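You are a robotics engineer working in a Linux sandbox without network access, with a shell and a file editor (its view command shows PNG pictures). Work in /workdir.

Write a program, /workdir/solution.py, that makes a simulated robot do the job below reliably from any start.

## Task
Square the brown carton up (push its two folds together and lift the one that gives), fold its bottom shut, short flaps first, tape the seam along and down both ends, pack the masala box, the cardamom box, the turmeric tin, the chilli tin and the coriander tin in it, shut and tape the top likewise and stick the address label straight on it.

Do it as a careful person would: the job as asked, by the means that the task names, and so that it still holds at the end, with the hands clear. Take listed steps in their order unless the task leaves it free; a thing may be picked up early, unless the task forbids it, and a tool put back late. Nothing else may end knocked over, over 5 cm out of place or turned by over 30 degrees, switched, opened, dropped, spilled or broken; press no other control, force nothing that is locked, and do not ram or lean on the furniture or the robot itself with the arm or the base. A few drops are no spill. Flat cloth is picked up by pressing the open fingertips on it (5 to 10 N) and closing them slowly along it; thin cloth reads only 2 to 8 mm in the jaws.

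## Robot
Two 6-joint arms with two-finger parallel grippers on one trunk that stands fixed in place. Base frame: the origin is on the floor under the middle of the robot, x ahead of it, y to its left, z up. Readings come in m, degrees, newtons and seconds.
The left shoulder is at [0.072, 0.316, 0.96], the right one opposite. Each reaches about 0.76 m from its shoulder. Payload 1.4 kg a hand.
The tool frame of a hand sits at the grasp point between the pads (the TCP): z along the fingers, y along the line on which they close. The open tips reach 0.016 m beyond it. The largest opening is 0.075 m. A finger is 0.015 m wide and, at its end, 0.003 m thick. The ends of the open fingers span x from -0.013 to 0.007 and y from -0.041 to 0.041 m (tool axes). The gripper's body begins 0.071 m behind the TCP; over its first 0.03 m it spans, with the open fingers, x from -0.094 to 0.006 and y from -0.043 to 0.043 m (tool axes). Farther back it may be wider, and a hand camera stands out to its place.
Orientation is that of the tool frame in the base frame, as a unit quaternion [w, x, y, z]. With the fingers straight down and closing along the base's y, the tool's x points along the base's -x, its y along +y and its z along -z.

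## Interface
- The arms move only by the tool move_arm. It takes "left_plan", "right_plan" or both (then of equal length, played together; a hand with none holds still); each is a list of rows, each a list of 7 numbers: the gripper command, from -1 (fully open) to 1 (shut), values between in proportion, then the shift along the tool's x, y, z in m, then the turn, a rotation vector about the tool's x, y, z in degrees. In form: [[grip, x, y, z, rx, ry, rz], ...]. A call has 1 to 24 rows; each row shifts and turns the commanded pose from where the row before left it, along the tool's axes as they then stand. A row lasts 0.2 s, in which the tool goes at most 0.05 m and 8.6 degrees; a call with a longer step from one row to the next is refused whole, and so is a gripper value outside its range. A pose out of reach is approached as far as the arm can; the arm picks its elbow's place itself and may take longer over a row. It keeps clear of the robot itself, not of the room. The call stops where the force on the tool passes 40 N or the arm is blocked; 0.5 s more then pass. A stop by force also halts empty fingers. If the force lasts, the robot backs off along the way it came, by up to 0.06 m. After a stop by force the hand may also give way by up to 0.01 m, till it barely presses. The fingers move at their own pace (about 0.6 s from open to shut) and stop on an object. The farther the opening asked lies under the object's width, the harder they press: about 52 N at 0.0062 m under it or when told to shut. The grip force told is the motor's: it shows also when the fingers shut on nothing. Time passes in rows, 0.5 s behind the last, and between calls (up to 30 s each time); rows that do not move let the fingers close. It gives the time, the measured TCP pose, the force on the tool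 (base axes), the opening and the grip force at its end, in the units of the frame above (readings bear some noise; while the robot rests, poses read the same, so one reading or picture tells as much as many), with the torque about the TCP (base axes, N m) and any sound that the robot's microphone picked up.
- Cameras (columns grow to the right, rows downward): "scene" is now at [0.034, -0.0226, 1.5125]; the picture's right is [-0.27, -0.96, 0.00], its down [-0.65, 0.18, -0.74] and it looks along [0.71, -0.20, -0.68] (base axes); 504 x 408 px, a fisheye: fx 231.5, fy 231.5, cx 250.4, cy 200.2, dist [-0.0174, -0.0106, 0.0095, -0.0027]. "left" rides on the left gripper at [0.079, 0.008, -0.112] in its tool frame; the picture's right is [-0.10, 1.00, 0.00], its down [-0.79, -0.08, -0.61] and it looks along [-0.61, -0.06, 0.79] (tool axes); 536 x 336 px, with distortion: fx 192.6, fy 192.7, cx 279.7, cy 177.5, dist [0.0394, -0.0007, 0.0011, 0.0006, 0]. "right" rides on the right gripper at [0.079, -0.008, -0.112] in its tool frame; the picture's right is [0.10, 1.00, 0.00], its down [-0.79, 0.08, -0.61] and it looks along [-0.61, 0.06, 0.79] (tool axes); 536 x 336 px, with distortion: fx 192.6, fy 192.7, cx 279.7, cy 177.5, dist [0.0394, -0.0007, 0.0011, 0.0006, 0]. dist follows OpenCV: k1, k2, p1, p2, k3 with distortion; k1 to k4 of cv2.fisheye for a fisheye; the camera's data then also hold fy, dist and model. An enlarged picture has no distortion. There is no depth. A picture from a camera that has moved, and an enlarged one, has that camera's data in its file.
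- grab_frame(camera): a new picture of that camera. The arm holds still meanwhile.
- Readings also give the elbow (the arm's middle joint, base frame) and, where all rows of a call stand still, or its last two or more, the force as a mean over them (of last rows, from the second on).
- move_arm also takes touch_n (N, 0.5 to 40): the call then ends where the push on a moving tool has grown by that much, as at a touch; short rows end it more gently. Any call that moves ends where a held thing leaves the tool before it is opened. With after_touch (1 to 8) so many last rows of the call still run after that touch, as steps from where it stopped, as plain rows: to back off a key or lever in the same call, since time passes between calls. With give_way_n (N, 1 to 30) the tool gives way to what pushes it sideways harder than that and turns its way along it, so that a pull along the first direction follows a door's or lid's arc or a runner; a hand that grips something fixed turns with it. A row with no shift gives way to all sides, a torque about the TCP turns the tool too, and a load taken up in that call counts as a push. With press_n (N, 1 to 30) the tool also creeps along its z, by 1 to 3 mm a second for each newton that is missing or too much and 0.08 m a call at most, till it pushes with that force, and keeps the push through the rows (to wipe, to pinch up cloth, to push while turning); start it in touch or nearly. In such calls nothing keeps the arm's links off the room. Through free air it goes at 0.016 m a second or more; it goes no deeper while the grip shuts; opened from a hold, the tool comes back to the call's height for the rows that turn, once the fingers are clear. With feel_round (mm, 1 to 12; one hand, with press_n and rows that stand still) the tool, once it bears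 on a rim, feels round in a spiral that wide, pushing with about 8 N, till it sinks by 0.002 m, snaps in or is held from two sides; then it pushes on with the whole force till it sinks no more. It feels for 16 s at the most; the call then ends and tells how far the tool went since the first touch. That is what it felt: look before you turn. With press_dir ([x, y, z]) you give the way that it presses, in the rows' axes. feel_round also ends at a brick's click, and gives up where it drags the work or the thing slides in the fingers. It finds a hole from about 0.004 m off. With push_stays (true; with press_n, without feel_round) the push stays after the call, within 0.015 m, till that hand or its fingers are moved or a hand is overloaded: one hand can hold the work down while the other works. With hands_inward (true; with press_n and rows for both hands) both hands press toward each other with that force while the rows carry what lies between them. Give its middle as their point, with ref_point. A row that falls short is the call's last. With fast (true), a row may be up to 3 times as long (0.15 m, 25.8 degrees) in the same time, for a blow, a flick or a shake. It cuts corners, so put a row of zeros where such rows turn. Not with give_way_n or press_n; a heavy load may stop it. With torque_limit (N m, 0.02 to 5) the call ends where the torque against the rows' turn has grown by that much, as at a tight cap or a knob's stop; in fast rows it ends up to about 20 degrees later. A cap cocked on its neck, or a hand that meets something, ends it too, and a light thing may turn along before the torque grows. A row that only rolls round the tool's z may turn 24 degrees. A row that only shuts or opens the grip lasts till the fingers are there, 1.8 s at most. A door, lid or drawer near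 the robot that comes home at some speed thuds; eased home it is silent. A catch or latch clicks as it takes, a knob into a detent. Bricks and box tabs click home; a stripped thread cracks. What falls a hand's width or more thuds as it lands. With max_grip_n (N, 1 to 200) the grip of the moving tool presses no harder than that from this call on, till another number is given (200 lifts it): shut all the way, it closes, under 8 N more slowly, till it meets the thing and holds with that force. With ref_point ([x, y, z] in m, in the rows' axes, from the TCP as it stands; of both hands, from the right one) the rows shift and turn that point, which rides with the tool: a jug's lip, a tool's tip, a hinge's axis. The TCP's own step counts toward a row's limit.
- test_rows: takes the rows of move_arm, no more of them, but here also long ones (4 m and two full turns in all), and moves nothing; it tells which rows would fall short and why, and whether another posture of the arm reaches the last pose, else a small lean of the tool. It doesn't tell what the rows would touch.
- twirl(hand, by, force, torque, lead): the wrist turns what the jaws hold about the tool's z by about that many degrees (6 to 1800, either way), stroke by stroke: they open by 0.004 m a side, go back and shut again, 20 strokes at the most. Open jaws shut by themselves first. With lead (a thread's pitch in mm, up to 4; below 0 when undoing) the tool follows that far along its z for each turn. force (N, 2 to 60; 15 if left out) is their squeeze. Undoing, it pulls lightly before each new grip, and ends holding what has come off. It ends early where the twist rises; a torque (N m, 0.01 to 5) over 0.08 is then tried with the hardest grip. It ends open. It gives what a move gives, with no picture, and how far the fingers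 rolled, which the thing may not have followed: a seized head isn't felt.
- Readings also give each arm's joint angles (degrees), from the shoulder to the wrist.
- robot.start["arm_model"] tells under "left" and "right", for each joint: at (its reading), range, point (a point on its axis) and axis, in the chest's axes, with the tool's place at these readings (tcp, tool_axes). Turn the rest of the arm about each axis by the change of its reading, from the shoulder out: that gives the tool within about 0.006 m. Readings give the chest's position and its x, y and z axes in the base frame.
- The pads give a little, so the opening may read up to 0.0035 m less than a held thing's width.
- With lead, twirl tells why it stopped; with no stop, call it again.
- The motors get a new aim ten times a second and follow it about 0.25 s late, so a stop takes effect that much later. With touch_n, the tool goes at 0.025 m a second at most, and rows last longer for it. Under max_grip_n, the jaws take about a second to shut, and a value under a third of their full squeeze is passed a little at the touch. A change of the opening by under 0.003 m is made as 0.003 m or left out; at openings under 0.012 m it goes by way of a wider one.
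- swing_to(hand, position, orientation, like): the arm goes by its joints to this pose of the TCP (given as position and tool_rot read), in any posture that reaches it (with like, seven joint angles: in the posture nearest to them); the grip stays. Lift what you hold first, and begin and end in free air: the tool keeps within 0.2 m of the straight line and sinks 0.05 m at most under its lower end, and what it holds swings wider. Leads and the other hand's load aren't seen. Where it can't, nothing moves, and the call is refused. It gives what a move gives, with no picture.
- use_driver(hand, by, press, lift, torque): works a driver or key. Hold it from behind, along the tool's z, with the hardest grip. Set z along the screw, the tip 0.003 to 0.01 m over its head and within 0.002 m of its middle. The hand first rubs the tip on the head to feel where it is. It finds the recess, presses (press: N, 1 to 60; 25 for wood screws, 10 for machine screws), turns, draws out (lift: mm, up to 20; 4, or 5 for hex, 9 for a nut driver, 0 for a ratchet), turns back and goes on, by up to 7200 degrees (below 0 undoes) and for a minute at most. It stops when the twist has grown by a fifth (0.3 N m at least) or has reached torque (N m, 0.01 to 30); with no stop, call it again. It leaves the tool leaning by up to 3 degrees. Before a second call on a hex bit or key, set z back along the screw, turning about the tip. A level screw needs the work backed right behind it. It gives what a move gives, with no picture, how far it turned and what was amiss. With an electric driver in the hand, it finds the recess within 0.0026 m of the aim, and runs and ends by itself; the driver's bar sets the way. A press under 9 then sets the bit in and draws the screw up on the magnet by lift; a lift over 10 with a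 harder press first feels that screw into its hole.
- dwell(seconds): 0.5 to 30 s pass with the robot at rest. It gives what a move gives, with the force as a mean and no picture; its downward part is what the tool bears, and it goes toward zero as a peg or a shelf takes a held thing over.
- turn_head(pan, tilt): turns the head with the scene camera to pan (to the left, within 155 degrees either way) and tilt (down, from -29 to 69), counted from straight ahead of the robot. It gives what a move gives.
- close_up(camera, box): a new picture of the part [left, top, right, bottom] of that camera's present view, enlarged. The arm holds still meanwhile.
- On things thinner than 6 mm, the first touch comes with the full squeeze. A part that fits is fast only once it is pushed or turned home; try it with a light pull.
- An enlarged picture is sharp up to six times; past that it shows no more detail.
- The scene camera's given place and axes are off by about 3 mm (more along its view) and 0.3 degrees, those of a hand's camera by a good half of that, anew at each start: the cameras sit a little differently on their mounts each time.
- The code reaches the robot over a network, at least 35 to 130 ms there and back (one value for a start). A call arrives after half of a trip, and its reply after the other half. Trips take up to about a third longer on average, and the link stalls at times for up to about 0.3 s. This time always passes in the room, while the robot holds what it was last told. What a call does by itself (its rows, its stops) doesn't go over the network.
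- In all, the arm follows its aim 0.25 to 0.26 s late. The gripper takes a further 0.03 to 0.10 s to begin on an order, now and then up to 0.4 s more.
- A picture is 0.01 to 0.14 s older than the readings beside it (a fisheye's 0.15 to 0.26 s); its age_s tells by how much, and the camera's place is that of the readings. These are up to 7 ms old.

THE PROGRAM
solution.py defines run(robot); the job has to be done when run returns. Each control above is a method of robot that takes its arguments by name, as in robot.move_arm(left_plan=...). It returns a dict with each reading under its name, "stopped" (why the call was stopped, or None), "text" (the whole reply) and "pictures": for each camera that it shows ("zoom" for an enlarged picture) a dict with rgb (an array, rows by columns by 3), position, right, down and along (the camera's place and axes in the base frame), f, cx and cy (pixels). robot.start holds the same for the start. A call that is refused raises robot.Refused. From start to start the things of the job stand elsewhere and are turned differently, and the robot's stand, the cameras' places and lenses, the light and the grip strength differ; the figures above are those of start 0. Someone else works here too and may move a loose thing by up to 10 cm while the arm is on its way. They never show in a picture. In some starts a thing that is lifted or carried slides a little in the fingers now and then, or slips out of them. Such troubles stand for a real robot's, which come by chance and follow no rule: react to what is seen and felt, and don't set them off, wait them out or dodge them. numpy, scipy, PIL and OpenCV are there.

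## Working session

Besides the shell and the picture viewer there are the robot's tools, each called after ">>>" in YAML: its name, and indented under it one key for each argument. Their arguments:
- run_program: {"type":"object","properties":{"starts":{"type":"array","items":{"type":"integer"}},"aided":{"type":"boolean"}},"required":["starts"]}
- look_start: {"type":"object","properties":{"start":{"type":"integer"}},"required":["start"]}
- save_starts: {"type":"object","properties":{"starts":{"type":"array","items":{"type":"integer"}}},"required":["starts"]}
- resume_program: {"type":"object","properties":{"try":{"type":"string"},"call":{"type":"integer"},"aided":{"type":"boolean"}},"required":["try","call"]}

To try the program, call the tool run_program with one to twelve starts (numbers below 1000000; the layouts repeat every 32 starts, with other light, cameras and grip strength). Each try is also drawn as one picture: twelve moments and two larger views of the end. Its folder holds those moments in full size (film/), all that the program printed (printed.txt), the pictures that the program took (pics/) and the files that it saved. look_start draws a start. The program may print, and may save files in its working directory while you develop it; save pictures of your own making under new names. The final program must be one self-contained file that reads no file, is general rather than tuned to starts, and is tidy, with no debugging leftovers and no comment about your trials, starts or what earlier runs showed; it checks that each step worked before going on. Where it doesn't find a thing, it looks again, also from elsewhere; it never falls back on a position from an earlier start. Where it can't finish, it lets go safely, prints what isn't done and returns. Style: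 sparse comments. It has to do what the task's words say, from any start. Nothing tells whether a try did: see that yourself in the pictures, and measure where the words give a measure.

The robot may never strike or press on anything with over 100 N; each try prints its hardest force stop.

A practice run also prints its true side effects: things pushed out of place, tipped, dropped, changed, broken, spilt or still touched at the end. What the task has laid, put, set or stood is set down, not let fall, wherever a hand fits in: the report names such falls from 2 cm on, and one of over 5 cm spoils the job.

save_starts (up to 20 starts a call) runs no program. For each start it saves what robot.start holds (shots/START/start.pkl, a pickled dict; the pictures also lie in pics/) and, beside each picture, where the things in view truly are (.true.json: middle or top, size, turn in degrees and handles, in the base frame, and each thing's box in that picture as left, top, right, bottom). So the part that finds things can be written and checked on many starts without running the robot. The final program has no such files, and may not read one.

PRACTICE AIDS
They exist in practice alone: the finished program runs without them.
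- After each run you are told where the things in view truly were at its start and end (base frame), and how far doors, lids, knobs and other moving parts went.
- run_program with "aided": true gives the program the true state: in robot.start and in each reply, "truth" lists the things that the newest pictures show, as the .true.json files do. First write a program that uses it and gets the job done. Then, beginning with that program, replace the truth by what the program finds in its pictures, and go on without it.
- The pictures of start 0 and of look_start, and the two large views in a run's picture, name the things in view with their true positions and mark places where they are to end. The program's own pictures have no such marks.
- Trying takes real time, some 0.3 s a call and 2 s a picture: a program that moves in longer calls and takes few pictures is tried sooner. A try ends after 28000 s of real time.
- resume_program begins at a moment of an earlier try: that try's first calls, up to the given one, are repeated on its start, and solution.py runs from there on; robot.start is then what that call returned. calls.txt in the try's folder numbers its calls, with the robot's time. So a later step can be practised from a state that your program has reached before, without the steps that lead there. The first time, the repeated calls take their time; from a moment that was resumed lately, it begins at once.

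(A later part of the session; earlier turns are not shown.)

```bash
cd /workdir/dev; sed -n 1010,1290p job.py
```

```text
        self.see_box(self.box.c[2], (90, 90, 50, 50))

    def nip(self, end):
        """Squeezes a short flap flat against the inside of its wall, so that it springs back level."""
        R, Q = self.R, tool(-Z + 0.35 * self.box.n, -self.box.n)

        def straddle(h, gap=0.06, off=0.0):
            p = self.box.at(end * (LENGTH / 2 + 0.002 + off - gap / 2), -0.005, h) - 0.016 * Q[:, 2]
            return p, R.leant(p, Q, 3), opening(gap)

        self.travel({R: straddle(0.095, off=0.01)})
        self.go(R, *straddle(0.045, off=0.01))
        self.settle(R, within=0.003)
        self.move({R: [straddle(-0.01, off=0.01), straddle(-0.042, off=0.002)]}, step=0.012)
        self.move({R: [straddle(-0.042, gap) for gap in (0.045, 0.03, 0.018, 0.012)]}, max_grip_n=200, rest=2, strict=False)
        self.go(R, grip=opening(0.005), rest=2, strict=False)
        doubled = R.gap > 0.0062
        st(self, 'nip', R), print('squeeze', R.squeeze), tr(self, 'now', 'brown carton')  #D
        self.move({R: [straddle(-0.04, 0.03), straddle(-0.03, 0.05, 0.004), straddle(0.01, off=0.01), straddle(0.095)]}, step=0.02)
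        tr(self, 'now', 'brown carton')  #D
        if not doubled:
            raise Upset('a short flap was missed')

    def fold_long(self):
        arms, start = (self.L, self.R), min(*self.flaps[2:], 30) - 22
        self.reach_flaps(arms, False, start)
        self.sweep(arms, False, start, 75, force=3)
        tr(self, 'now', 'brown carton'), print('long', [self.box.local(a.tip).round(3) for a in arms])  #D
        self.press_long()

    def tuck_short(self, flaps, mend):
        """Folds the short flaps in. If a finger misses, the other one shoves the carton."""
        for _ in range(4):
            before = vec(*self.box.c[:2], self.box.yaw)
            self.attempt(self.fold_short)
            self.see_box(self.box.c[2], flaps)
            if self.box_at(before, 0.02, 10) and min(self.flaps[:2]) > 5:
                return
            print('AGAIN moved')  #D
            mend()
        raise Failed('the short flaps do not fold')

    def shut_short(self):
        """The short flaps have to lie level, or they jam the long ones."""
        self.tuck_short((50, 50, 0, 0), lambda: self.true_tube((50, 50, 0, 0), 1.5))
        for end in (-1, 1):
            self.on_box(self.nip, end)
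            self.on_box(self.rest)
            self.see_box(UPSIDE_RIM, (90, 90, 0, 0))
        self.true_tube((90, 90, 0, 0), 1.4)

    def shut_bottom(self):
        for again in range(3):
            if again:
                self.true_tube((20, 20, 0, 0))
                self.shut_short()
            if all(self.creased(k, (90, 90, 0, 0), 2) for k in (2, 3)):
                return self.on_box(self.fold_long)
        raise Failed('the long flaps do not fold')

    def into_reach(self):
        self.place_box((*BENCH[:2], 148), 0.06, 8)

    def shut_top(self):
        self.into_reach()
        self.tuck_short((15, 15, *self.flaps[2:]), self.into_reach)
        self.flaps[:2] = 65
        self.on_box(self.fold_long_over)

    def raise_long(self, end):
        """Pushes the spread long flaps upright, both at once: one alone would slide the carton away."""
        arms, start = (self.L, self.R), np.clip(min(self.flaps[2:]) - 20, -65, end)
        self.reach_flaps(arms, False, start)
        self.sweep(arms, False, start, 10, force=3)
        st(self, 'raised'), tr(self, 'now', 'brown carton')  #D
        self.sweep(arms, False, 10, end)
        self.rise(self.R)

    def fold_long_over(self):
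        """The goods stop the short flaps, so the right hand holds them down while the far flap goes over them."""
        self.into_reach()
        if self.flaps[2] > 30:
            return self.fold_long()
        L, R, box = self.L, self.R, self.box
        start = -18
        self.raise_long(start)
        self.travel({R: self.bar_pose(0.1)})
        self.move({R: [self.bar_pose(0.05)]})
        self.settle(R)
        self.move({R: [self.bar_pose(-0.004)]}, step=0.012, rest=1)
        tr(self, 'now', 'brown carton')  #D
        self.sweep((L,), False, start, 54, force=3)
        st(self, 'long'), tr(self, 'now', 'brown carton')  #D
        self.move({R: [self.bar_pose(0.055)]}, step=0.025)
        self.move({R: [self.bar_pose(0.085), self.bar_pose(0.12)], L: [self.flap_pose(L, False, a, 1, 3) for a in (62, 75)]}, step=0.02)
        self.press_home(L)
        self.blocks['carton'] = box.block(0.07, 0.01)
        self.reach_flaps((R,), False, start)
        self.sweep((R,), False, start, 75, force=3)
        self.press_long()

    def pinch_way(self, arm, tips, inward):
        """The best way to hold the shut fingers while their tip goes along these points on a wall."""
        ways = np.array([tool(-Z + k * inward + j * np.cross(Z, inward), yawed(a) @ X) for k in (0.5, 0.9) for j in (0, -0.7, 0.7) for a in range(0, 360, 30)])
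        q, margin = zip(*(arm.chain.ik(tip - 0.016 * ways[:, :, 2], ways) for tip in tips))
        room = np.minimum(self.room(arm, q[0], 0), self.room(arm, q[-1], 0, ignore=('carton',)))
        return ways[np.argmax(np.minimum(np.min(margin, axis=0), 20) + 1000 * np.minimum(room, 0.012))]

    def steer_box(self, goal, on_the_spot):
        """Slides the closed carton toward the goal between two fingertips. To turn it on the spot, they push near opposite corners."""
        now, rim = vec(*self.box.c[:2], self.box.yaw), self.box.c[2]
        by = vec(*(goal[:2] - now[:2]) * (not on_the_spot), np.clip(wrap(goal[2] - now[2], 180), -65, 65))
        across = 90 if on_the_spot else 90 * round((80 - now[2] - by[2] / 2) / 90)
        across += 180 * (sincos(now[2] + by[2] / 2 + across + 30)[0] < 0)
        half, lever, squeeze = (WIDTH if across % 180 else LENGTH) / 2, 0.075 * np.sign(by[2]) * on_the_spot, 0.6 if on_the_spot else 8

        def out(arm, s):
            return arm.side * yawed(now[2] + s * by[2] + across) @ X

        def tip(arm, s, off=0.0):
            return lifted(now + s * by, rim - 0.03) + (half + 0.003 + off) * out(arm, s) + lever * np.cross(Z, out(arm, s))

        hands = {a: self.pinch_way(a, [tip(a, 0, 0.02), tip(a, 0.5), tip(a, 1, 0.03)], -out(a, 0.5)) for a in (self.L, self.R)}

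        def pinch(s, off=0.0, force=0.0):
            return {a: fingertip(a, tip(a, s, off), R, -force * out(a, s)) for a, R in hands.items()}

        self.travel(pinch(0, 0.035))
        self.settle(self.L, self.R, within=0.004)
        self.play(pinch(0, 0, squeeze), step=0.012)
        st(self, 'pinch'), tr(self, 'brown carton')  #D
        self.play(*(pinch(s, 0, squeeze) for s in np.linspace(0, 1, 6)[1:]), step=0.012, rest=1)
        st(self, 'steered'), tr(self, 'brown carton')  #D
        self.play(pinch(1, 0.035), step=0.018)
        self.note_box(vec(*(now + by), 0, *self.flaps), rim)

    def place_box(self, goal, within, degrees, suits=lambda: True):
        for _ in range(6):
            if self.box_at(goal, within, degrees) and suits():
                return
            flaps = self.flaps
            self.attempt(self.steer_box, np.array(goal), self.box_at(goal, min(within, 0.03), 90) and suits())
            self.see_box(self.box.c[2], flaps, (*self.box.c[:2], goal[2]), 90)
        if not self.box_at(goal, 1.6 * within, 1.6 * degrees):
            raise Failed('the carton could not be slid into its place')

    def make_room(self):
        """Slides the carton away from the fallen gun."""
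        if self.box is not None and self.box.c[1] < 0.07:
            self.place_box((0.41, 0.125, self.box.yaw), 0.03, 20)
            return True

    def clamp(self, centre, yaw, roll, force=0.0, off=0.0):
        """The open left fingertips and the shut right ones on the long walls, rolled with the carton."""
        n = yawed(yaw - 90) @ X
        left, right = (centre + s * (WIDTH / 2 + 0.0015 + off) * n for s in (1, -1))
        Rl, Rr = tool(rot(n, roll - 82) @ -Z - n, -n), tool(rot(n, roll - 58) @ -Z + n, n) @ rot(Z, -90)
        return {self.L: (*self.L.loaded(left - Rl @ (0.005, 0, 0.016), Rl, (-force * n, left)), opening(0.055)),
                self.R: (*self.R.loaded(right - Rr @ (0, 0, 0.017), Rr, (force * n, right)), 1)}

    def roll_over(self):
        """Takes the carton between the hands and lays it on its far end, the open side toward the robot."""
        self.place_box((BENCH[0] + 0.01, BENCH[1], 154), 0.03, 13)
        box, yaw = self.box, 168
        ahead, n = -yawed(yaw) @ X, yawed(yaw - 90) @ X
        middle, foot = box.at(h=0.001 - HEIGHT / 2), vec(max(0.325, self.edge + 0.025), 0.035, TABLE)

        def rolled(angle):
            return foot + rot(n, angle) @ ((FLAP + HEIGHT / 2) * Z - (LENGTH / 2 + 0.002) * ahead)

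        self.travel(self.clamp(middle, box.yaw, 0, 0, 0.04))
        self.play(self.clamp(middle, box.yaw, 0, 0, 0.02), step=0.02)
        self.settle(self.L, self.R)
        self.play(self.clamp(middle, box.yaw, 0, 11), step=0.006, turn=2, rest=1)
        st(self, 'clamp'), tr(self, 'brown carton'), print('slack', (self.L.tip - self.R.tip) @ box.n - WIDTH)  #D
        way = [(lifted(middle + (rolled(70) - middle) * s, middle[2] + h), box.yaw + (yaw - box.yaw) * s, 70 * s)
               for s, h in ((0, 0.048), (0.25, 0.07), (0.5, 0.083), (0.75, 0.083), (1, 0.06))]
        self.play(*(self.clamp(*w, 13) for w in way), step=0.012, turn=4)
        st(self, 'aloft'), tr(self, 'brown carton')  #D
        self.play(*(self.clamp(rolled(a), yaw, a, 13) for a in (70, 80, 90)), step=0.012, turn=4)
        self.play(*(self.clamp(rolled(90), yaw, 85, 0, off) for off in (0.025, 0.045)), step=0.012)
        self.note_upended(vec(*(foot + (FLAP + HEIGHT) / 2 * ahead)[:2], yaw - 180))
        print('lying', self.lying)  #D
        st(self, 'rolled'), tr(self, 'now', 'brown carton')  #D

    def note_upended(self, pose):
        self.lying, self.blocks['carton'] = pose, [slab(pose, (FLAP + HEIGHT, WIDTH + 0.005, LENGTH + 0.005))]

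    def stand_upright(self):
        goal = Box(*BENCH, RIM)
        edge = lifted(self.lying, TABLE + LENGTH + 0.002) - yawed(self.lying[2]) @ X * (FLAP + HEIGHT) / 2
        self.stand_up(edge, self.lying[2], goal.at(-LENGTH / 2, 0, FLAP + 0.02))
        self.set_down(goal.at(-LENGTH / 2, 0, FLAP), heading(-goal.t))

    def posture(self, pic):
        """The outline is much the same in all three postures; the top is taped, plain or open."""
        pic.ignore(self.whole, self.drawings)
        shut, lying = find_box(pic, vec(*BENCH), UPSIDE_RIM, (90, 90, 90, 90), 90), find_upended(pic, vec(self.edge + 0.14, 0.02, -12))
        if shut is not None and np.median(tape_along(pic, shut, UPSIDE_RIM)) > 0.12:
            self.note_box(shut, UPSIDE_RIM)
            return 'upside down'
        if lying is not None and evenly_lit(pic, placed([CORNERS * (0.15, 0.12, 0)], lying, TABLE + LENGTH)):
            self.note_upended(lying)
            return 'on end'
        if (upright := find_box(pic, vec(*BENCH), RIM, (0, 0, 0, 0), 90)) is not None:
            self.note_box(upright, RIM)
            return 'upright'

    def turn_over(self):
        posture = 'upside down'
        for _ in range(8):
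            self.attempt(self.stand_upright if posture == 'on end' else self.roll_over)
            posture = self.search('the carton', WIDE_LOOKS, self.posture)
            print('POSTURE', posture)  #D
            if posture == 'upright':
                return
        raise Failed('the carton could not be turned over')

    def spread(self, short):
        """Bends a pair of flaps far outward, which also softens their creases."""
        arms = (self.L, self.R)
        self.reach_flaps(arms, short, 22, -1)
        self.sweep(arms, short, 22, -88, -1, 1)
        st(self, 'spread'), tr(self, 'now', 'brown carton')  #D
        self.sweep(arms, short, -88, -10, -1)
        self.rise(*arms)
        self.blocks['carton'] = self.box.block(0.07, 0.11)

    def spread_flaps(self):
        self.true_tube((0, 0, 0, 0))
        for short in (False, True):
            self.on_box(self.spread, short)
        self.on_box(self.rest)
        self.see_box(RIM, (-30, -40, -25, -28))


TAPING = ((0.435, 0.008, 152.0), (0.43, 0.0, 147.0), (0.423, -0.008, 142.0))
WALL, OVER, TAIL = LENGTH / 2 + 0.014, 0.012, -0.04


class Taper(Folder):
    """Steers the gun's roller in the seam's plane: s along the seam, h over the top, with the handle leant ahead."""

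    def gun_pose(self, s, h, lean, along=0.0, onto=0.0):
        box, (sin, cos) = self.box, sincos(lean)
        G = np.column_stack([-Z * cos - box.t * sin, Z * sin - box.t * cos, -box.n])
        r = box.at(*(self.shift + (s, 0.0008 * abs(along), h)))
        return self.R.loaded(r + G @ (self.grip[0] - ROLLER), G @ self.grip[1], (along * box.t - onto * Z, r), (5 * Z, r - G @ (0.12, -0.05, 0)))

    def roll(self, *way, step=0.01):
        self.move({self.R: [self.gun_pose(*w) for w in way]}, step=step, turn=4, rest=1, strict=False)
        at = self.box.local(self.on_gun(ROLLER)) - self.shift
        if way[-1][3:4] != (-1.5,) or 'snap' in self.heard: print('roll', mm(way[-1][:2]), *way[-1][2:], 'at', mm(at), 'F', mm(self.box.local(self.box.c + self.R.force) / 1000), gunerr(self), self.last.get('heard', ''))  #D
        self.R.trim = self.R.trim - 0.5 * at[1] * self.box.n
        return at

    def hover(self, s, h, lean):
        at = self.roll((s, h, lean), step=0.015)
        self.R.trim = self.R.trim - (at[0] - s) * self.box.t - 0.6 * (at[2] - h) * Z

    def sight_roller(self):
        """The arm bends, so the roller is not where its readings put it. A touch on the table and a look tell where it is."""
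        R, box = self.R, self.box
        self.shift = vec(0, -0.16, TABLE + OVER - box.c[2])
        self.travel({R: self.gun_pose(-0.06, 0.04, 0)})
        self.check_grip()
        self.roll((-0.06, 0.025, 0))
        self.move({R: [self.gun_pose(-0.06, -0.035, 0)]}, step=0.004, touch_n=7, strict=False)
        high = np.clip(TABLE + OVER - self.on_gun(ROLLER)[2] - 0.002, -0.02, 0.02)
        print('touch', mm([high]), gunerr(self))  #D
        self.roll((-0.06, 0.04, 0))
        read, strip = self.on_gun(ROLLER), self.on_gun(STRIP)
        pic = self.look(read + 0.04 * Z, 60).ignore(self.whole, self.drawings)
        pic.free *= pic.mask([read + CORNERS * 0.085]) > pic.mask(box_shape((*box.c[:2], box.yaw, 0, *self.flaps), box.c[2]))
        tape = 2 * np.clip(pic.card(), 0, 1) - 1
        off = pic.fit(tape, lambda x: [strip + x], [(a, b, high) for a in (-0.015, 0, 0.015) for b in (-0.015, 0, 0.015)], (0.004, 0.004, 0), 3)
        print('sight', mm(box.local(box.c + off)), round(pic.share(tape, [strip + off]), 2), gunerr(self))  #D
        if pic.share(tape, [strip + off]) < 0.2 or np.linalg.norm(off) > 0.045:
            raise Upset('the roller is not to be seen')
        self.shift = -box.local(box.c + off)
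```

```bash
cd /workdir/dev; sed -n 1290,1625p job.py; cat main.py; cat upto mk.sh mkfinal.sh
```

```text
    def check_grip(self):
        if self.gun_slid():
            raise Upset('the tape gun has slid in the fingers')

    def pin(self, at, R, gap, force, above):
        L, p = self.L, at - 0.014 * R[:, 2]
        self.travel({L: (p + above * Z, R, opening(gap))})
        self.settle(L)
        push = 0.3 * force
        for _ in range(4):
            self.move({L: [L.loaded(p, R, (-push * Z, p))]}, step=0.01, rest=2)
            if L.force[2] > force - 3:
                break
            push += min(0.8 * (force - L.force[2]), 8)
        st(self, 'pin', L)  #D

    def unpin(self, aside):
        self.go(self.L, self.L.p + 0.055 * Z + aside, self.L.R, step=0.015)

    def is_shut(self):
        self.see_box(self.box.c[2], (90, 90, 90, 90))
        raised = flaps_raised(self.picture, (*self.box.c[:2], self.box.yaw), self.box.c[2])
        print('raised', np.round(raised, 2))  #D
        return max(raised) < 0.3

    def hold_shut(self):
        """The open left hand presses both long flaps down."""
        before = vec(*self.box.c[:2], self.box.yaw)
        for aside in (0, -0.009, 0.009):
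            self.pin(self.box.at(0.06, aside, 0.006), tool(-Z - 0.6 * self.box.t, self.box.t), 0.075, 24, 0.08)
            shut = self.is_shut()
            if not self.box_at(before, 0.025, 8):
                raise Upset('the carton has slid away')
            if shut:
                return
            self.unpin(0.03 * Z)
        raise Upset('the long flaps cannot be held down')

    def start_tape(self):
        """Rolls up the far end and over its edge. The tape rips off its roll if it has taken."""
        self.travel({self.R: self.gun_pose(-0.15, 0.02, 0)})
        self.check_grip()
        for aside in (0, 0.011, -0.022):
            self.shift[1] += aside
            self.roll((-0.15, 0.02, 0), (-0.15, -0.028, 0), step=0.015)
            self.hover(-0.15, TAIL, 0)
            self.heard = []
            self.roll((-WALL, TAIL, 0, 9, -1))
            wall = self.roll((-WALL, -0.028, 0, 9, -1))[0]
            self.roll((-WALL, -0.014, 0, 9, -2), (-WALL, -0.008, 0, 1, -1))
            self.roll((-WALL, 0.022, 5, 0, -1))
            if 'rip' in self.heard:
                self.shift[0] += np.clip(wall + WALL - 0.011, -0.01, 0.02)
                self.heard = []
                return self.land_roller()
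        raise Upset('the tape does not take')

    def land_roller(self):
        """Sets the roller on the top right at its edge: the tape tears if the roller skips much of it."""
        self.hover(-0.11, 0.024, 12)
        for s in (-0.101, -0.09, -0.079):
            self.roll((s, 0.022, 12))
            if (high := self.roll((s, OVER, 12, 1, 7))[2] - OVER) > -0.007:
                self.shift[2] += high
                return
            self.roll((-WALL, 0.024, 12))
        raise Upset('the roller does not find the top')

    def press_on(self, s, lean):
        at = self.roll((s, OVER, lean, 1, 7))
        if at[0] < s - 0.04 or abs(at[1]) > 0.025:
            raise Upset('the roller has left the seam')
        return at

    def end_tape(self):
        """Rolls on till the roller drops over the near edge, then down that end, and tips the gun back till its blade cuts."""
        self.shift[2] += self.press_on(0.065, 54)[2] - OVER
        top = self.press_on(0.08, 54)[2]
        for s in np.arange(0.089, 0.16, 0.009):
            if (at := self.press_on(s, 54))[2] < top - 0.0045:
                break
        self.shift[0] += 0.7 * (at[0] - WALL)
        h = -0.016
        at = self.roll((WALL, h, 54, -7, 1))
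        whole = 'snap' not in self.heard
        for _ in range(4):
            if at[2] > TAIL + 0.007:
                h += max(TAIL + 0.003 - at[2], -0.016)
                at = self.roll((WALL, h, 54, -7, 1))
        self.heard = []
        for lean in range(54, 13, -5):
            self.roll((WALL, h, lean, -1.5))
            if 'snap' in self.heard:
                break
        self.tape_ran = whole and 'snap' in self.heard
        self.roll((0.145, TAIL, lean), (0.145, 0.05, 10), step=0.015)

    def card_room(self, box):
        return outside(box.at(-0.209, 0, 0.065), *self.blocks['card'][0]) - 0.06

    def has_room_to_tape(self):
        """The gun's roll starts close to the card, and its handle ends close to the left shoulder."""
        return self.card_room(self.box) > -0.015 and self.box.at(0.36)[1] < 0.205

    def place_to_tape(self):
        goal = next((k for k in TAPING if self.card_room(Box(*k, self.box.c[2])) > 0.015), TAPING[-1])
        self.place_box(goal, 0.03, 6, self.has_room_to_tape)

    def lay_tape(self):
        self.tape_ran = False
        self.place_to_tape()
        self.bring_gun(self.park)
        self.place_to_tape()
        self.take_gun(TAPE_GRIP)
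        self.sight_roller()
        self.hold_shut()
        box = self.box
        self.start_tape()
        self.press_on(-0.05, 15)
        self.unpin(0.02 * box.t)
        self.pin(box.at(0, 0.06, 0.004), tool(-Z - 1.4 * box.n - 0.55 * box.t, -Z), 0.04, 20, 0.03)
        self.press_on(0.02, 34)
        self.end_tape()
        self.unpin(0.03 * box.n)
        self.rest(self.L)
        self.lay_gun(self.park)

    def taped(self):
        shut = self.is_shut()
        box, pic = self.box, self.picture
        richer = tape_along(pic, (*box.c[:2], box.yaw), box.c[2])
        tail, *sides = [pic.share(pic.sat - pic.hue / 60, [box.at(LENGTH / 2, w, -0.034) + CORNERS * (0, 0.016, 0.012) @ yawed(-box.yaw)]) for w in (0, -0.052, 0.052)]
        print('taped', np.round(richer, 2), round(tail - np.mean(sides), 2))  #D
        return shut and self.tape_ran and min(richer) > max(0.08, 0.45 * np.median(richer)) and tail - np.mean(sides) > 0.06

    def tape_seam(self):
        self.until(self.taped, 'the seam is not taped', self.lay_tape, tries=4)


PACKET_SLOTS = ((-0.057, -0.033, 22), (-0.057, 0.033, 22))
TIN_SLOTS = ((0.074, -0.033, 3), (0.074, 0.033, 3), (0.019, 0, 15))


class Packer(Taper):
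    def free_slot(self, name):
        """Place along and across the carton, and pitch of the hand, with room for the thing and the fingers."""
        size = GOODS[name][0]
        slots = np.array([(s + a, w + b, pitch, 0.01 * k + np.hypot(a, b)) for k, (s, w, pitch) in enumerate(TIN_SLOTS if size is TIN else PACKET_SLOTS)
                          for a in np.arange(-0.006, 0.031, 0.003) * -np.sign(s - 0.03) for b in np.arange(-0.036, 0.037, 0.003)])
        slots = slots[(np.abs(slots[:, 0]) < 0.105 - size[0] / 2) & (np.abs(slots[:, 1]) < 0.0365)]
        outline = np.vstack([(RING if size is TIN else CORNERS) * size, [(-0.008, k * (size[1] / 2 + 0.004), 0) for k in (-1, 0, 1)]])
        points = self.box.c + (slots[:, None, :2] + outline[:, :2]) @ np.array([self.box.t, self.box.n])
        points[..., 2] = TABLE + 0.018
        room = np.min([np.ones(len(slots))] + [outside(points, *k).min(1) for blocks in self.inside.values() for k in blocks], axis=0)
        k = np.argmin(slots[:, 3] + 12 * np.maximum(0.004 - room, 0))
        print('slot', name, mm(slots[k, :2]), mm([room[k]]))  #D
        return (*slots[k, :2], int(slots[k, 2]))

    def sight_held(self, name, hang):
        """Where the held thing truly is against the hand's reading, along and across the carton."""
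        L, box = self.L, self.box
        seen = find_held(self.look(L.p, 50), name, vec(*L.p[:2], box.yaw), L.p[2] - hang)
        if seen is None:
            raise Upset(f'the {name} is not to be seen in the hand')
        s, w, _ = np.clip(box.local(seen) - box.local(L.p), -0.02, 0.02)
        self.across.append(w)
        print('held', mm((s, w)), thing(self, name) and mm(box.local(np.array(thing(self, name)['centre'])) - box.local(L.p)))  #D
        return s, np.median(self.across)

    def pack_one(self, name):
        L, box = self.L, self.box
        s, w, pitch = self.free_slot(name)
        self.see_goods(name)
        pitches = sorted(range(0, pitch + 11, 4), key=lambda a: abs(a - pitch))
        if (way := self.grasp(name, pitches)) is None:
            self.set_aside(name, BENCH_ZONES)
            if (way := self.grasp(name, pitches)) is None:
                raise Failed(f'the {name} cannot be taken upright')
        self.pick(name, way)
        R = rot(box.t, -250 * w) @ yawed(box.yaw + 180) @ rot(Y, -pitch) @ down()
        hang = GRASP_Z - TABLE + 0.00025 * pitch
        spot = lifted(box.at(s, w), TABLE + 0.011 + hang)
        inward = lifted(box.c - spot, 0) * 0.25
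        over = spot + inward + 0.165 * Z
        self.travel({L: (over, L.leant(over, R, 8))})
        self.go(L, spot + inward + 0.11 * Z, R, step=0.02)
        self.settle(L)
        along, across = self.sight_held(name, hang)
        spot, R = spot - along * box.t - across * box.n, rot(box.t, 220 * across) @ R
        self.move({L: [(spot + inward + 0.055 * Z, R), (spot + 0.045 * Z,)]}, step=0.015)
        self.put(spot, L.gap + 0.012)
        intrue(self, name, s, w)  #D
        self.move({L: [(spot + 0.045 * Z,), (spot + inward + 0.11 * Z,), (over, L.leant(over, R, 8))]}, step=0.025)

    def packed(self, name):
        self.see_box(RIM, self.flaps)
        for other in {name, *self.inside}:
            if (pose := find_packed(self.picture, other, (*self.box.c[:2], self.box.yaw), RIM)) is not None:
                self.inside[other] = goods_blocks(other, pose)
        return name in self.inside

    def pack(self):
        self.across, self.inside = [], {}
        for name in GOODS:
            self.until(partial(self.packed, name), f'the {name} is not in the carton', self.pack_one, name)
            del self.goods[name]
            self.blocks.pop(name, None)


ASIDE = -0.022


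def pinch_pose(tip, yaw, pitch):
    """Jaws that close on a level sheet, with their ends at tip."""
    R = yawed(yaw) @ rot(Y, 90 - pitch) @ tool(X, Y)
    return tip - 0.016 * R[:, 2], R


class Job(Packer):
    def return_gun(self):
        self.bring_gun(self.gun_home)

    def turn_box(self):
        self.place_box((*BENCH[:2], 208), 0.03, 7)

    def pinch_label(self, middle, depth):
        """Closes the right fingers on the end that juts from the feeder; that bends it upward."""
        R = self.R
        aim, Q = pinch_pose(middle - (LABEL[0] / 2 - depth) * yawed(self.label[2]) @ X, self.label[2], 45)
        self.travel({R: (aim - 0.05 * Q[:, 2], Q, opening(0.045))})
        for back in (0.015, 0):
            self.settle(R)
            seen = find_label_near(self.without_arms(self.glance(R), 0.001), self.label)
            print('label hover', seen is not None and mm((seen - middle) @ yawed(self.label[2])))  #D
            if seen is None or np.linalg.norm(seen - middle) > 0.028:
                raise Upset('the label has been moved')
            self.go(R, aim + seen - middle - back * Q[:, 2], step=0.01)
        self.settle(R)
        self.go(R, grip=opening(0.014), max_grip_n=200, strict=False)
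        self.go(R, R.cp + 0.01 * Z, grip=1, rest=3, strict=False)
        st(self, 'label', R)  #D
        return R.gap < 0.008

    def peel_label(self):
        """The label is too thin to show in the opening, so only a look tells whether it has come along."""
        R = self.R
        self.see_feeder()
        middle = lifted(self.label, LABEL_Z)
        if not (self.pinch_label(middle, 0.013) or self.pinch_label(middle, 0.007)):
            raise Upset('the fingers close on the feeder')
        clear = R.p + yawed(self.label[2]) @ (-0.05, 0, 0.09)
        if self.go(R, clear, step=0.012, strict=False):
            self.go(R, clear, step=0.012)
        st(self, 'peeled', R)  #D
        R.load = np.array([[x, 0, z, 0.015] for x in (-0.025, 0.025) for z in (0.03, 0.06, 0.1)])
        self.travel({R: self.label_hold(-0.02, 0.11)})
        st(self, 'carried', R)  #D
        if find_label(self.look(middle), lambda p: np.linalg.norm(p - middle) < 0.05) is not None:
            R.let_go()
            raise Upset('the label has stayed on its feeder')

    def take_label(self):
        self.persist(self.peel_label, review=lambda: len(self.R.load))

    def label_hold(self, ahead, h):
        return pinch_pose(self.box.at(-ahead, ASIDE, h), self.box.yaw - 180, 58)

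    def aim_label(self):
        """Steers the hanging label over its place, by sight."""
        R, box = self.R, self.box
        p, Q = self.label_hold(-0.02, 0.11)
        self.travel({R: (p, Q)})
        self.settle(R)
        edge = p + 0.005 * Q[:, 2]
        for _ in range(4):
            pic = self.look(box.at(0, ASIDE, 0.05), 45)
            pic.free[:] = 1
            seen = find_held_label(pic, edge, box.yaw - 180)
            tr(self, 'address label')  #D
            if seen is None:
                raise Upset('the label is not in the hand')
            off, turned = lifted(seen - edge, 0), seen[2] - box.yaw + 180
            if np.linalg.norm(off) < 0.004 and abs(turned) < 1.5:
                return
            R.trim, R.twist = R.trim - off, yawed(-turned) @ R.twist
            self.go(R, rest=1)

    def dab(self, at, force, gap=0.0):
        """The left fingertips press on the top."""
        Q = tool(-Z - 0.6 * self.box.n, self.box.n)
        return (*fingertip(self.L, at, Q, -force * Z)[:2], opening(gap))

    def press_label(self, s, w):
        over = self.dab(self.box.at(s, w, 0.045), 0, 0.03)
        self.travel({self.L: over})
        self.settle(self.L)
        self.move({self.L: [self.dab(self.box.at(s, w, 0.002), 8, 0.03)]}, step=0.008, rest=1)
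        st(self, 'dab', self.L)  #D
        return over

    def lay_label(self):
        """The free end lands first and the left hand presses it on; then the right hand lets go."""
        L, R, box = self.L, self.R, self.box
        self.aim_label()
        for way in ((-0.02, 0.075), (-0.021, 0.062), (-0.03, 0.048), (-0.039, 0.035), (-0.044, 0.024)):
            self.move({R: [self.label_hold(*way)]}, step=0.008, rest=1)
        over = self.press_label(-0.028, ASIDE)
        R.let_go()
        self.go(R, R.cp + 0.006 * Z, grip=opening(0.015))
        self.go(R, R.cp + 0.04 * box.t, step=0.006)
        self.go(R, R.cp + 0.03 * box.t + 0.05 * Z)
        self.rest(R)
        self.move({L: [over]}, step=0.015)

    def see_label(self):
        self.persist(self.rest)
        self.see_box(RIM, (90, 90, 90, 90))
        pose, fits = find_stuck_label(self.picture, vec(*self.box.at(0, ASIDE)[:2], self.box.yaw), RIM + 0.003)
        s, w, _ = self.box.local(pose)
        print('label', mm((s, w)), round(wrap(pose[2] - self.box.yaw, 180), 1), round(fits, 2)), tr(self, 'address label', 'brown carton')  #D
        if fits < 0.6:
            raise Failed('the label is not on the carton')
        return s, w, wrap(pose[2] - self.box.yaw, 180)

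    def stick_label(self):
        self.persist(self.lay_label, review=lambda: not len(self.R.load))
        s, w, _ = self.see_label()
        self.persist(lambda: [self.move({self.L: [self.press_label(s + d, w)]}, step=0.015) for d in (0.038, 0, -0.038)])
        if abs(self.see_label()[2]) > 8:
            raise Failed('the label is askew')

    def give_up(self):
        for last in (self.back_off, *(partial(self.set_down_here, a) for a in (self.L, self.R) if len(a.load)), self.rest):
            with suppress(Failed, Upset, self.robot.Refused):
                last()


def run(robot):
    job = Job(robot)
    steps = [('square the carton up', (job.survey, job.square, job.park_gun, job.stand_tube)),
             ('fold its bottom shut', (job.crease_flaps, job.shut_short, job.shut_bottom)),
             ('tape the bottom', (job.tape_seam,)),
             ('pack the goods', (job.turn_over, job.spread_flaps, job.pack)),
             ('fold the top shut', (job.shut_top,)),
             ('tape the top', (job.tape_seam,)),
             ('put the tape gun back', (job.return_gun,)),
             ('stick the label on', (job.turn_box, job.take_label, job.stick_label))]
    while steps:
        try:
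            for part in steps[0][1]:
                part()
        except Exception as trouble:
            print(f'Stopped: {trouble}. Not done: {", ".join(name for name, _ in steps)}.')
            return job.give_up()
        steps.pop(0)
    print('The carton is packed, taped and labelled.')
#!/bin/bash
# usage: upto STAGE [tags to look at]
cd /workdir/dev; echo "LAST = '$1'; PEEK = '$2'.split()" > /tmp/last.py; ./mk.sh e1.py /tmp/last.py
#!/bin/bash
cd /workdir/dev; cat base.py see.py job.py dbg.py "$@" > /workdir/solution.py; python3 -m py_compile /workdir/solution.py; python3 -m pyflakes /workdir/solution.py 2>/dev/null
#!/bin/bash
cd /workdir/dev; cat base.py see.py job.py main.py | grep -v '#D$' > ${1:-/workdir/solution.py}; python3 -m py_compile ${1:-/workdir/solution.py}; python3 -m pyflakes ${1:-/workdir/solution.py} 2>/dev/null; wc ${1:-/workdir/solution.py}
```

```bash
cd /workdir; ls runs | tail -30; cat lg1; ./lg1 122 111 'stand_tube' 70 | cut -c1-230
```

```text
105_start108
106_start103
107_start104
107_start105
107_start106
107_start107
108_start104
108_start105
108_start106
108_start109
109_start109
110_start104
111_start109
112_start104
113_start104
114_start105
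115_start105
116_start105
117_start109
118_start109
119_start109
120_start109
121_start109
122_start110
122_start111
122_start112
122_start113
122_start114
122_start138
123_start114
#!/bin/bash
# usage: lg1 RUN START [from pattern] [lines]
sed -n "/${3:-.}/,\$p" /workdir/runs/$1_start$2/log.txt | sed 's/array//g; s/np.float64//g; s/brown carton /bc /g; s/=-0/=0/g; s/  */ /g; s/(the readings.*//' | cut -c1-170 | head -${4:-60}
== stand_tube @125 t=392 cpu=127
fetch 585,-108,993 -61 -57 0 0
 flap r t408 588,-111,981 e 3,-3,2 F -5,-2,1 gap 2.5
 T: bc 571,-11,867/143/90 bw=116 lw=64
pitch 88
 set r t414 530,-39,979 e -2,-2,2 F 5,2,6 gap 2.5
 T: bc 519,66,867/140/90 bw=110 lbf=3 lw=70
seen box 454,27 140,20,-1,4,2,0 err 1,-1 0.5 90
 both l t456 521,68,976 e 1,3,-1 F -5,2,0 gap 2.8
 both r t456 389,-17,978 e 0,-5,1 F -2,-2,0 gap 2.8
 T: bc 516,62,866/141/90 bw=110 fbf=-4 lw=70 rw=70
 bent l t459 440,91,976 e 3,0,-1 F 6,-2,4 gap 2.5
 bent r t459 436,-67,980 e 3,-6,3 F 1,5,3 gap 2.8
 T: bc 436,84,866/151/90 bw=64 fbf=-4 lw=116 rw=116
seen box 433,8 152,1,-4,5,-1,0 err 2,-2 0.1 90
UPSET crease a flap was missed
seen box 412,16 148,9,-2,4,-1,0 err 1,-2 0.7 90
UPSET crease a flap was missed
seen box 381,26 139,10,-1,2,-1,0 err -2,-1 -0.2 90
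 crease r t585 344,58,952 e 9,-3,5 F 0,-1,11 gap 2.8
 T: bbf=-5 bc 482,56,866/135/90 bw=95 rbf=52 rw=85
 T: bbf=-3 bc 469,55,866/133/88 bw=97 rbf=28 rw=83
 T: bbf=-3 bc 466,52,866/133/90 bw=97 rbf=24 rw=83
 T: bbf=-3 bc 458,52,866/136/90 bw=97 rbf=24 rw=83
seen box 409,-10 139,8,22,4,0,-2 err 0,-1 -0.1 90
 crease r t620 464,-26,951 e 3,14,4 F -2,0,14 gap 3.2
 T: bc 471,55,866/137/90 bw=99 fbf=-9 ftf=10 lbf=54 lw=81 rbf=24
 T: bc 477,43,866/135/89 bw=95 ftf=2 lbf=32 lw=85 rbf=24
 T: bc 475,43,866/135/90 bw=95 ftf=2 lbf=25 lw=85 rbf=24
 T: bc 475,43,866/135/90 bw=95 lbf=25 lw=85 rbf=24 rw=85
seen box 430,-34 136,7,22,22,-2,-2 err 0,-4 0.0 90
 both l t664 486,17,977 e -3,3,0 F -4,3,0 gap 2.8
 both r t664 371,-87,976 e 0,-5,-1 F 0,1,1 gap 2.8
 T: bc 484,12,867/137/90 bw=96 fbf=-4 lbf=20 lw=84 rbf=24 rw=84
 bent l t667 453,88,976 e 0,-1,-1 F 8,-2,1 gap 2.5
 bent r t667 419,-64,981 e 1,-5,4 F -7,-3,0 gap 3.0
 T: bc 451,81,866/153/89 bw=78 fbf=-3 lbf=20 lw=102 rbf=24 rw=102
seen box 434,8 152,0,21,22,0,0 err 2,-1 0.5 90
== crease_flaps @220 t=698 cpu=227
 reached l t724 314,54,984 e -6,-1,0 F 1,-1,1 gap 0.0
 reached r t724 520,-66,980 e -5,-3,-4 F 3,1,1 gap 0.0
 T: bc 468,78,866/151/90 lbf=132 rbf=110
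short [([ 0.057, -0.013, -0.021]), ([-0.068, -0.008, -0.022])]
 T: bc 473,73,866/151/90 lbf=69 rbf=56
seen box 433,7 151,4,45,50,-1,0 err 1,-1 0.2 90
 nip r t779 524,-48,896 e 4,5,6 F -8,-3,0 gap 8.5
squeeze 38.8
 T: bc 468,77,867/154/90 ftf=3 lbf=172
 T: bc 475,72,866/155/90 lbf=112 rbf=56
seen box 443,1 155,0,90,90,0,-1 err 1,-1 0.4 90
 nip r t817 345,31,891 e 3,-5,1 F 5,2,6 gap 5.3
squeeze 0.1
 T: bc 427,88,866/152/90 lbf=96 rbf=108
 T: bc 402,111,866/158/90 lbf=77 rbf=72
UPSET nip (1,) a short flap was missed
seen box 373,39 159,0,90,90,-1,1 err -1,-1 0.8 90
 nip r t860 270,64,892 e 0,-4,2 F 2,3,3 gap 5.7
squeeze 0.4
 T: bc 378,147,905/174/88 lbf=77 rbf=127
 T: bc 440,138,853/-95/87 lbf=78 rbf=79
UPSET nip (1,) a short flap was missed
seen box 490,60 174,0,90,90,9,85 err -26,-71 88.5 87
 [t=898.9] STOP stopped in row 2 (right hand): the force on the tool passed its limit at 54 N 
UPSET nip (1,) stopped in row 2 (right hand): the force on the tool passed its limit at 54 N 
seen box 490,62 173,0,90,90,10,85 err -26,-70 88.1 87
 [t=933.0] STOP stopped in row 2 (right hand): the force on the tool passed its limit at 41 N 
UPSET nip (1,) stopped in row 2 (right hand): the force on the tool passed its limit at 41 N 
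seen box 491,62 173,0,90,90,10,85 err -25,-70 88.3 87
FAILED shut_short stopped in row 2 (right hand): the force on the tool passed its limit at 41 N 
 T: bc 440,139,853/-95/87
```

```bash
cd /workdir; ./lg1 122 110 'shut_short @' 40; echo ----; ./lg1 122 112 'shut_short @' 30; echo; cat dev/dbg.py; cat dev/e1.py; cat dev/e7.py
```

```text
== shut_short @181 t=582 cpu=188
 crease l t601 383,79,954 e 3,-2,10 F 0,0,5 gap 2.6
 T: bbf=-5 bc 486,55,868/144/90 fbf=57 lbf=96 rbf=96
 T: bbf=-5 bc 487,68,868/146/90 fbf=30 lbf=96 rbf=96
 T: bbf=-5 bc 486,67,866/146/90 fbf=26 lbf=96 rbf=96
 T: bbf=-5 bc 486,67,866/146/90 fbf=26 lbf=96 rbf=96
seen box 437,6 146,0,90,90,25,-2 err -6,2 -0.4 90
UPSET crease a flap was missed
seen box 440,-2 150,0,90,90,26,-5 err -4,2 0.3 90
UPSET crease a flap was missed
seen box 481,25 144,0,90,90,24,-19 err -6,-1 0.2 90
 both l t720 526,86,978 e 1,0,1 F -5,2,-1 gap 0.0
 both r t720 436,-35,978 e 0,2,1 F -1,0,0 gap 2.6
 T: bbf=-6 bc 538,83,867/142/89 fbf=27 lbf=96 rbf=95
UPSET shear_back a flap was missed
seen box 483,27 142,5,40,38,22,-12 err -4,-3 0.4 90
 both l t777 534,84,978 e -1,0,2 F 0,0,1 gap 0.0
 both r t777 431,-29,975 e 0,-1,-2 F 2,3,0 gap 2.6
 T: bbf=-5 bc 538,85,867/141/90 fbf=26 lbf=96 rbf=95
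UPSET shear_back a flap was missed
seen box 484,31 140,5,45,36,24,-14 err -3,-3 0.4 90
 both l t836 535,85,977 e -2,0,0 F -3,2,0 gap 0.0
 both r t836 432,-22,978 e 1,0,2 F -2,-2,1 gap 2.6
 T: bbf=-4 bc 544,86,867/138/90 fbf=27 lbf=96 rbf=95
UPSET shear_back a flap was missed
seen box 483,30 138,5,44,35,22,-11 err -6,-2 0.2 90
 both l t895 538,82,973 e 0,0,-4 F 0,1,1 gap 0.0
 both r t895 430,-24,978 e 2,-1,2 F -1,0,1 gap 2.6
 T: bbf=-4 bc 547,78,867/135/90 fbf=26 lbf=96 rbf=95
UPSET shear_back a flap was missed
seen box 486,25 136,5,45,35,24,-12 err -3,-2 0.8 90
 both l t953 546,74,983 e 3,-1,6 F -5,2,-1 gap 0.0
 both r t953 430,-26,979 e 1,-1,2 F -5,-5,-1 gap 2.6
 T: bbf=-4 bc 550,73,867/133/90 fbf=26 lbf=96 rbf=95
UPSET shear_back a flap was missed
seen box 489,22 134,5,58,39,25,-12 err -2,-3 0.4 90
 both l t1009 548,72,978 e 1,1,1 F -4,3,0 gap 0.0
 both r t1009 429,-30,978 e -1,-4,1 F 0,1,4 gap 2.6
 T: bbf=-4 bc 555,63,866/132/90 fbf=26 lbf=96 rbf=95
UPSET shear_back a flap was missed
----
== shut_short @191 t=571 cpu=178
 crease l t592 338,86,947 e -1,0,2 F 0,2,4 gap 2.6
 T: bbf=-7 bc 450,78,873/154/93 fbf=59 lbf=96 rbf=96
 T: bbf=-7 bc 453,92,878/154/94 fbf=33 lbf=96 rbf=96
 T: bbf=-7 bc 453,95,866/155/90 fbf=28 lbf=96 rbf=96
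 T: bbf=-7 bc 453,95,866/155/90 fbf=28 lbf=96 rbf=96
seen box 415,27 156,0,90,90,27,-6 err -6,1 0.6 90
UPSET crease a flap was missed
seen box 419,15 161,0,90,90,27,-6 err -6,1 0.3 90
UPSET crease a flap was missed
seen box 414,-4 167,0,90,90,11,5 err -10,-7 -2.4 90
 both l t714 432,67,976 e 1,-3,0 F -1,0,2 gap 0.0
 both r t714 397,-79,980 e 1,-1,3 F -1,0,1 gap 2.6
 T: bbf=-7 bc 448,75,867/166/90 fbf=27 lbf=96 rbf=96
UPSET shear_back a flap was missed
seen box 421,-17 166,-25,10,40,0,5 err -41,-13 0.3 90
 both l t772 410,56,980 e 4,-1,3 F -2,1,3 gap 0.0
 both r t772 441,-89,981 e 4,3,4 F 0,1,4 gap 2.6
 T: bbf=-8 bc 472,72,866/166/90 fbf=34 lbf=95 rbf=96
UPSET shear_back a flap was missed
seen box 442,-20 165,1,20,50,10,6 err -7,-8 -2.8 90
 both l t828 463,53,976 e 0,0,-1 F -2,1,1 gap 0.0
 both r t828 420,-95,976 e -1,-2,-1 F -1,0,1 gap 2.6
 T: bbf=-6 bc 474,57,867/166/90 fbf=28 lbf=95 rbf=96
UPSET shear_back a flap was missed
seen box 447,-30 166,-26,14,41,0,5 err -43,-13 -0.2 90
 both l t885 436,41,984 e 5,-3,7 F -2,1,4 gap 0.0
 both r t885 469,-101,980 e 6,4,3 F 0,1,2 gap 2.6
 T: bbf=-8 bc 497,61,866/166/90 fbf=35 lbf=95 rbf=96
UPSET shear_back a flap was missed


# ---- development helpers ----
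from PIL import Image
import pickle, time, glob, copy, sys
np.set_printoptions(precision=4, suppress=True, linewidth=200)
NPIC = [0]
def shot(b, v, reply=None):
    NPIC[0] += 1
    f = sys._getframe(2); names = []
    while f and len(names) < 1:
        if f.f_code.co_name not in ('search', 'find', '<lambda>', 'look', 'glance'): names.append(f.f_code.co_name)
        f = f.f_back
    name = 'p%03d_%s' % (NPIC[0], names[0])
    Image.fromarray(v.rgb).save(name + '.png')
    if reply and reply.get('truth'): b.last['truth'] = reply['truth']
    d = {k: getattr(v, k) for k in ('o', 'R', 'K', 'fisheye', 'dist', 'blue')}
    d.update(truth=reply and reply.get('truth'), q=(b.L.q, b.R.q), gap=(b.L.gap, b.R.gap), free=np.packbits(v.free > 0))
    pickle.dump(d, open(name + '.pkl', 'wb'))
PEEK = ()
def st(b, tag, *arms):
    if tag in PEEK: b.look((arms or (b.R,))[0].p - 0.05 * Z, 85)
    for a in arms or (b.L, b.R):
        print('  ', tag, a.name[0], 't%.0f' % b.last['t'], mm(a.p), 'e', mm(a.p - a.cp), 'F', mm(a.force / 1000), 'gap %.1f' % (1000 * a.gap))
def tr(b, *keys):
    out = []
    for t in b.last.get('truth') or []:
        n = t['name'].replace('brown carton ', '')
        if 'now' in t and 'now' in keys and not (abs(t['now']) < 2.5 or 'wall' in n and abs(t['now'] - 90) < 3.5): out.append('%s=%.0f' % (''.join(w[0] for w in n.split()), t['now']))
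        elif t['name'] in keys: out.append('%s %s/%.0f/%s' % (n, mm(t.get('centre', t.get('top'))), t.get('yaw'), t.get('tilt')))
    if out: print('   T:', ' '.join(sorted(out)))
def thing(b, name):
    for t in b.last.get('truth') or []:
        if t['name'] == name: return t
def err(b, name, pose):
    t = thing(b, name if name not in ('flat', 'tube', 'box') else 'brown carton'); more = ''
    if not t: return print('seen', name, np.round(pose, 3)) if 'gun' not in name else None
    c, yaw = np.array(t['centre']), t['yaw']
    if name in ('flat', 'tube'):
        yaw += 90; c = c - 0.075 * yawed(yaw) @ Y
        w = thing(b, 'brown carton left wall') or thing(b, 'brown carton right wall'); more = w and w['now']
    if name == 'address label': yaw += 90
    if name == 'box':
        d = min((s * 0.0765 * yawed(yaw - pose[3]) @ Y for s in (1, -1)), key=lambda d: np.linalg.norm((c + d)[:2] - pose[:2])); c = c + d; more = t['tilt']
    e = (1000 * (pose[:2] - c[:2])).round()
    if name not in ('box', 'tube', 'flat'):
        if np.abs(e).max() < 5.5 and ('tin' in name or abs(wrap(pose[2] - yaw, 180)) < 6): return
    print('seen', name, mm(pose[:2]), mm(pose[2:] / 1000), 'err', mm(e / 1000), round(wrap(pose[2] - yaw, 180), 1), more)
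def truebox(b):
    t = thing(b, 'brown carton')
    if not t: return b.box
    c = np.array(t['centre']); k = min((t['yaw'], t['yaw'] + 180), key=lambda a: abs(wrap(a - b.box.yaw)))
    n = yawed(k - 90) @ X
    c = min((c + s * 0.0765 * n for s in (1, -1)), key=lambda p: np.linalg.norm((p - b.box.c)[:2]))
    return Box(*c[:2], k, b.box.c[2])
def gunerr(b):
    g = thing(b, 'red tape gun')
    if not g: return ''
    c, h = np.array(g['centre']), np.array(g['handles'][0])
    ec, eh = c - b.on_gun(vec(0, 0, 0.029)), h - b.on_gun(vec(-0.0927, -0.0178, 0.029))
    e = ec + 1.5 * (ec - eh)
    return 'err ' + mm(b.box.local(b.box.c + e)) + ' true ' + mm(truebox(b).local(b.on_gun(ROLLER) + e))
def gunseen(b):
    t = thing(b, 'red tape gun'); p, G = gun_frame(b.gun)
    if t:
        e = (p + G @ (0, 0, 0.029) - t['centre'], p + G @ (-0.0927, -0.0178, 0.029) - t['handles'][0])
        if np.abs(e).max() > 0.006 or len(b.gun) > 3: print('seen gun', b.gun.round(3), 'err', mm(e[0]), mm(e[1]), 'tilt', t.get('tilt'), round(np.degrees(np.arccos(G[2, 2]))))
def mm(v): return ','.join('%d' % round(1000 * x) for x in v)
def intrue(b, name, s, w):
    t = thing(b, name)
    if t: print('   inside', name, mm(truebox(b).local(np.array(t['centre'])) - (s, w, -0.077)), round(wrap(t['yaw'] - b.box.yaw, 180)), t.get('tilt'))
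_take = Body.take
_KNOWN = ('stopped', 'text', 'truth', 'pictures', 'chest', 'head pan', '_position', '_tool_rot', '_contact_force', '_mean force', '_wrist_torque', '_finger_gap', '_gripper_force', '_joint angles', '_elbow', 'joints allow', 'stops so far')
def _logtake(self, r):
    for k in r:
        if k != 't' and not any(s in k for s in _KNOWN) and not (k == 'heard' and set(r[k].split(', ')) == {'rip'}): print('   [t=%s] %s: %s' % (r.get('t'), k, r[k]))
    if r.get('stopped'): print('   [t=%s] STOP %s' % (r.get('t'), r['stopped'].split(';')[0].split('(the read')[0]))
    return _take(self, r)
Body.take = _logtake
_route = Body.route
def _logroute(self, arm, goal, gap, **k):
    way = _route(self, arm, goal, gap, **k)
    Q = np.vstack([np.linspace(a, b, 2 + int(np.abs(b - a).max() / 0.07)) for a, b in zip(way, way[1:])])
    r = self.room(arm, Q, gap)
    if r.min() < min(r[0], r[-1], 0.015) - 0.006 or r[-1] < -0.004: print('   TIGHT route', arm.name, r[[0, r.argmin(), -1]].round(3), sys._getframe(2).f_code.co_name)
    return way
Body.route = _logroute
class Counted:
    def __init__(self, robot): self.__dict__.update(real=robot, n=0)
    def __getattr__(self, k):
        v = getattr(self.real, k)
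        if k in ('start', 'Refused'): return v
        def call(*a, **kw):
            self.n += 1
            return v(*a, **kw)
        return call
def _key(b): return np.r_[b.last['t'] * 0.002, b.L.p, b.R.p]
def mark(b, name):
    b.go(b.R)
    d = {k: v for k, v in b.__dict__.items() if k not in ('robot', 'L', 'R', 'last', 'whole', 'box', 'picture')}
    d['whole'] = {k: getattr(b.whole, k) for k in ('o', 'R', 'K', 'fisheye', 'dist', 'blue', 'rgb')}
    if getattr(b, 'box', None): d['box'] = (*b.box.c[:2], b.box.yaw, b.box.c[2])
    arms = [{k: getattr(x, k) for k in ('cp', 'cR', 'sent', 'trim', 'twist', 'grip', 'load')} for x in (b.L, b.R)]
    pickle.dump((_key(b), name, d, arms, b.robot.n), open('mark_%03d_%s.pkl' % (b.robot.n, name), 'wb'))
    print('== %s @%d t=%.0f cpu=%.0f' % (name, b.robot.n, b.last['t'], time.process_time()))
def resume(b):
    b.robot = Counted(b.robot)
    if b.last['t'] < 0.5: return None
    best = min(((np.abs(m[0] - _key(b)).sum(), i, m) for i, m in enumerate(pickle.load(open(f, 'rb')) for f in sorted(glob.glob('/workdir/runs/*/mark_*.pkl'))[::-1][:500])), key=lambda k: (round(k[0], 3), k[1]))
    _, name, d, arms, b.robot.n = best[2]
    w = Picture.__new__(Picture); w.__dict__.update(d['whole']); d['whole'] = w
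    if 'box' in d: d['box'] = Box(*d['box'])
    d['blocks']['trunk'] = b.blocks['trunk']
    if 'box' in d and d['box'].c[2] < 0.87: d['box'].c[2] = RIM
    b.__dict__.update(d); b.note_card(*b.card)
    for x, s in zip((b.L, b.R), arms): x.__dict__.update(s)
    print('resumed after', name, round(best[0], 4))
    if name in ('crease_flaps', 'shut_short', 'spread_flaps'):
        b.see_box(b.box.c[2], tuple(b.flaps)); b.true_tube(tuple(b.flaps))
    return name
import builtins
LOG = open('log.txt', 'w')
def print(*a, **k):
    builtins.print(*a, file=LOG, flush=True)
def stages(b, names, last=None):
    done = resume(b)
    for name in names[names.index(done) + 1 if done else 0:]:
        try: getattr(b, name.rstrip('0123456789'))()
        except (Failed, Upset) as e:
            builtins.print('FAILED', name, e); print('FAILED', name, e); b.look(vec(0.42, 0, 0.8), 110); tr(b, 'now', 'brown carton'); return
        mark(b, name)
        if name == last: return
ALL = ['survey', 'square', 'park_gun', 'stand_tube', 'crease_flaps', 'shut_short', 'shut_bottom', 'tape_seam', 'turn_over', 'spread_flaps', 'pack', 'shut_top', 'tape_seam2', 'return_gun', 'turn_box', 'take_label', 'stick_label']
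def run(robot):
    stages(Job(robot), ALL, LAST)
def load_mark(b, f):
    _, name, d, arms, n = pickle.load(open(glob.glob(f'/workdir/runs/{f}*.pkl')[0], 'rb'))
    w = Picture.__new__(Picture); w.__dict__.update(d['whole']); d['whole'] = w
    if d.get('box'): d['box'] = Box(*d['box'])
    b.__dict__.update(d); b.note_card(*b.card)
def run(robot):
    b = Job(robot); b.robot = Counted(robot); load_mark(b, '122_start114/mark_140')
    a = b.R
    b.look(a.p - 0.03 * Z, 60); b.glance(a, b.whole.blue); tr(b, 'now', 'brown carton'); st(b, 'at', a)
    for k in range(2):
        b.go(a, a.cp + 0.03 * a.R[:, 2], step=0.014)
        b.look(a.p - 0.03 * Z, 60); b.glance(a, b.whole.blue); tr(b, 'now', 'brown carton'); st(b, 'at', a)
```

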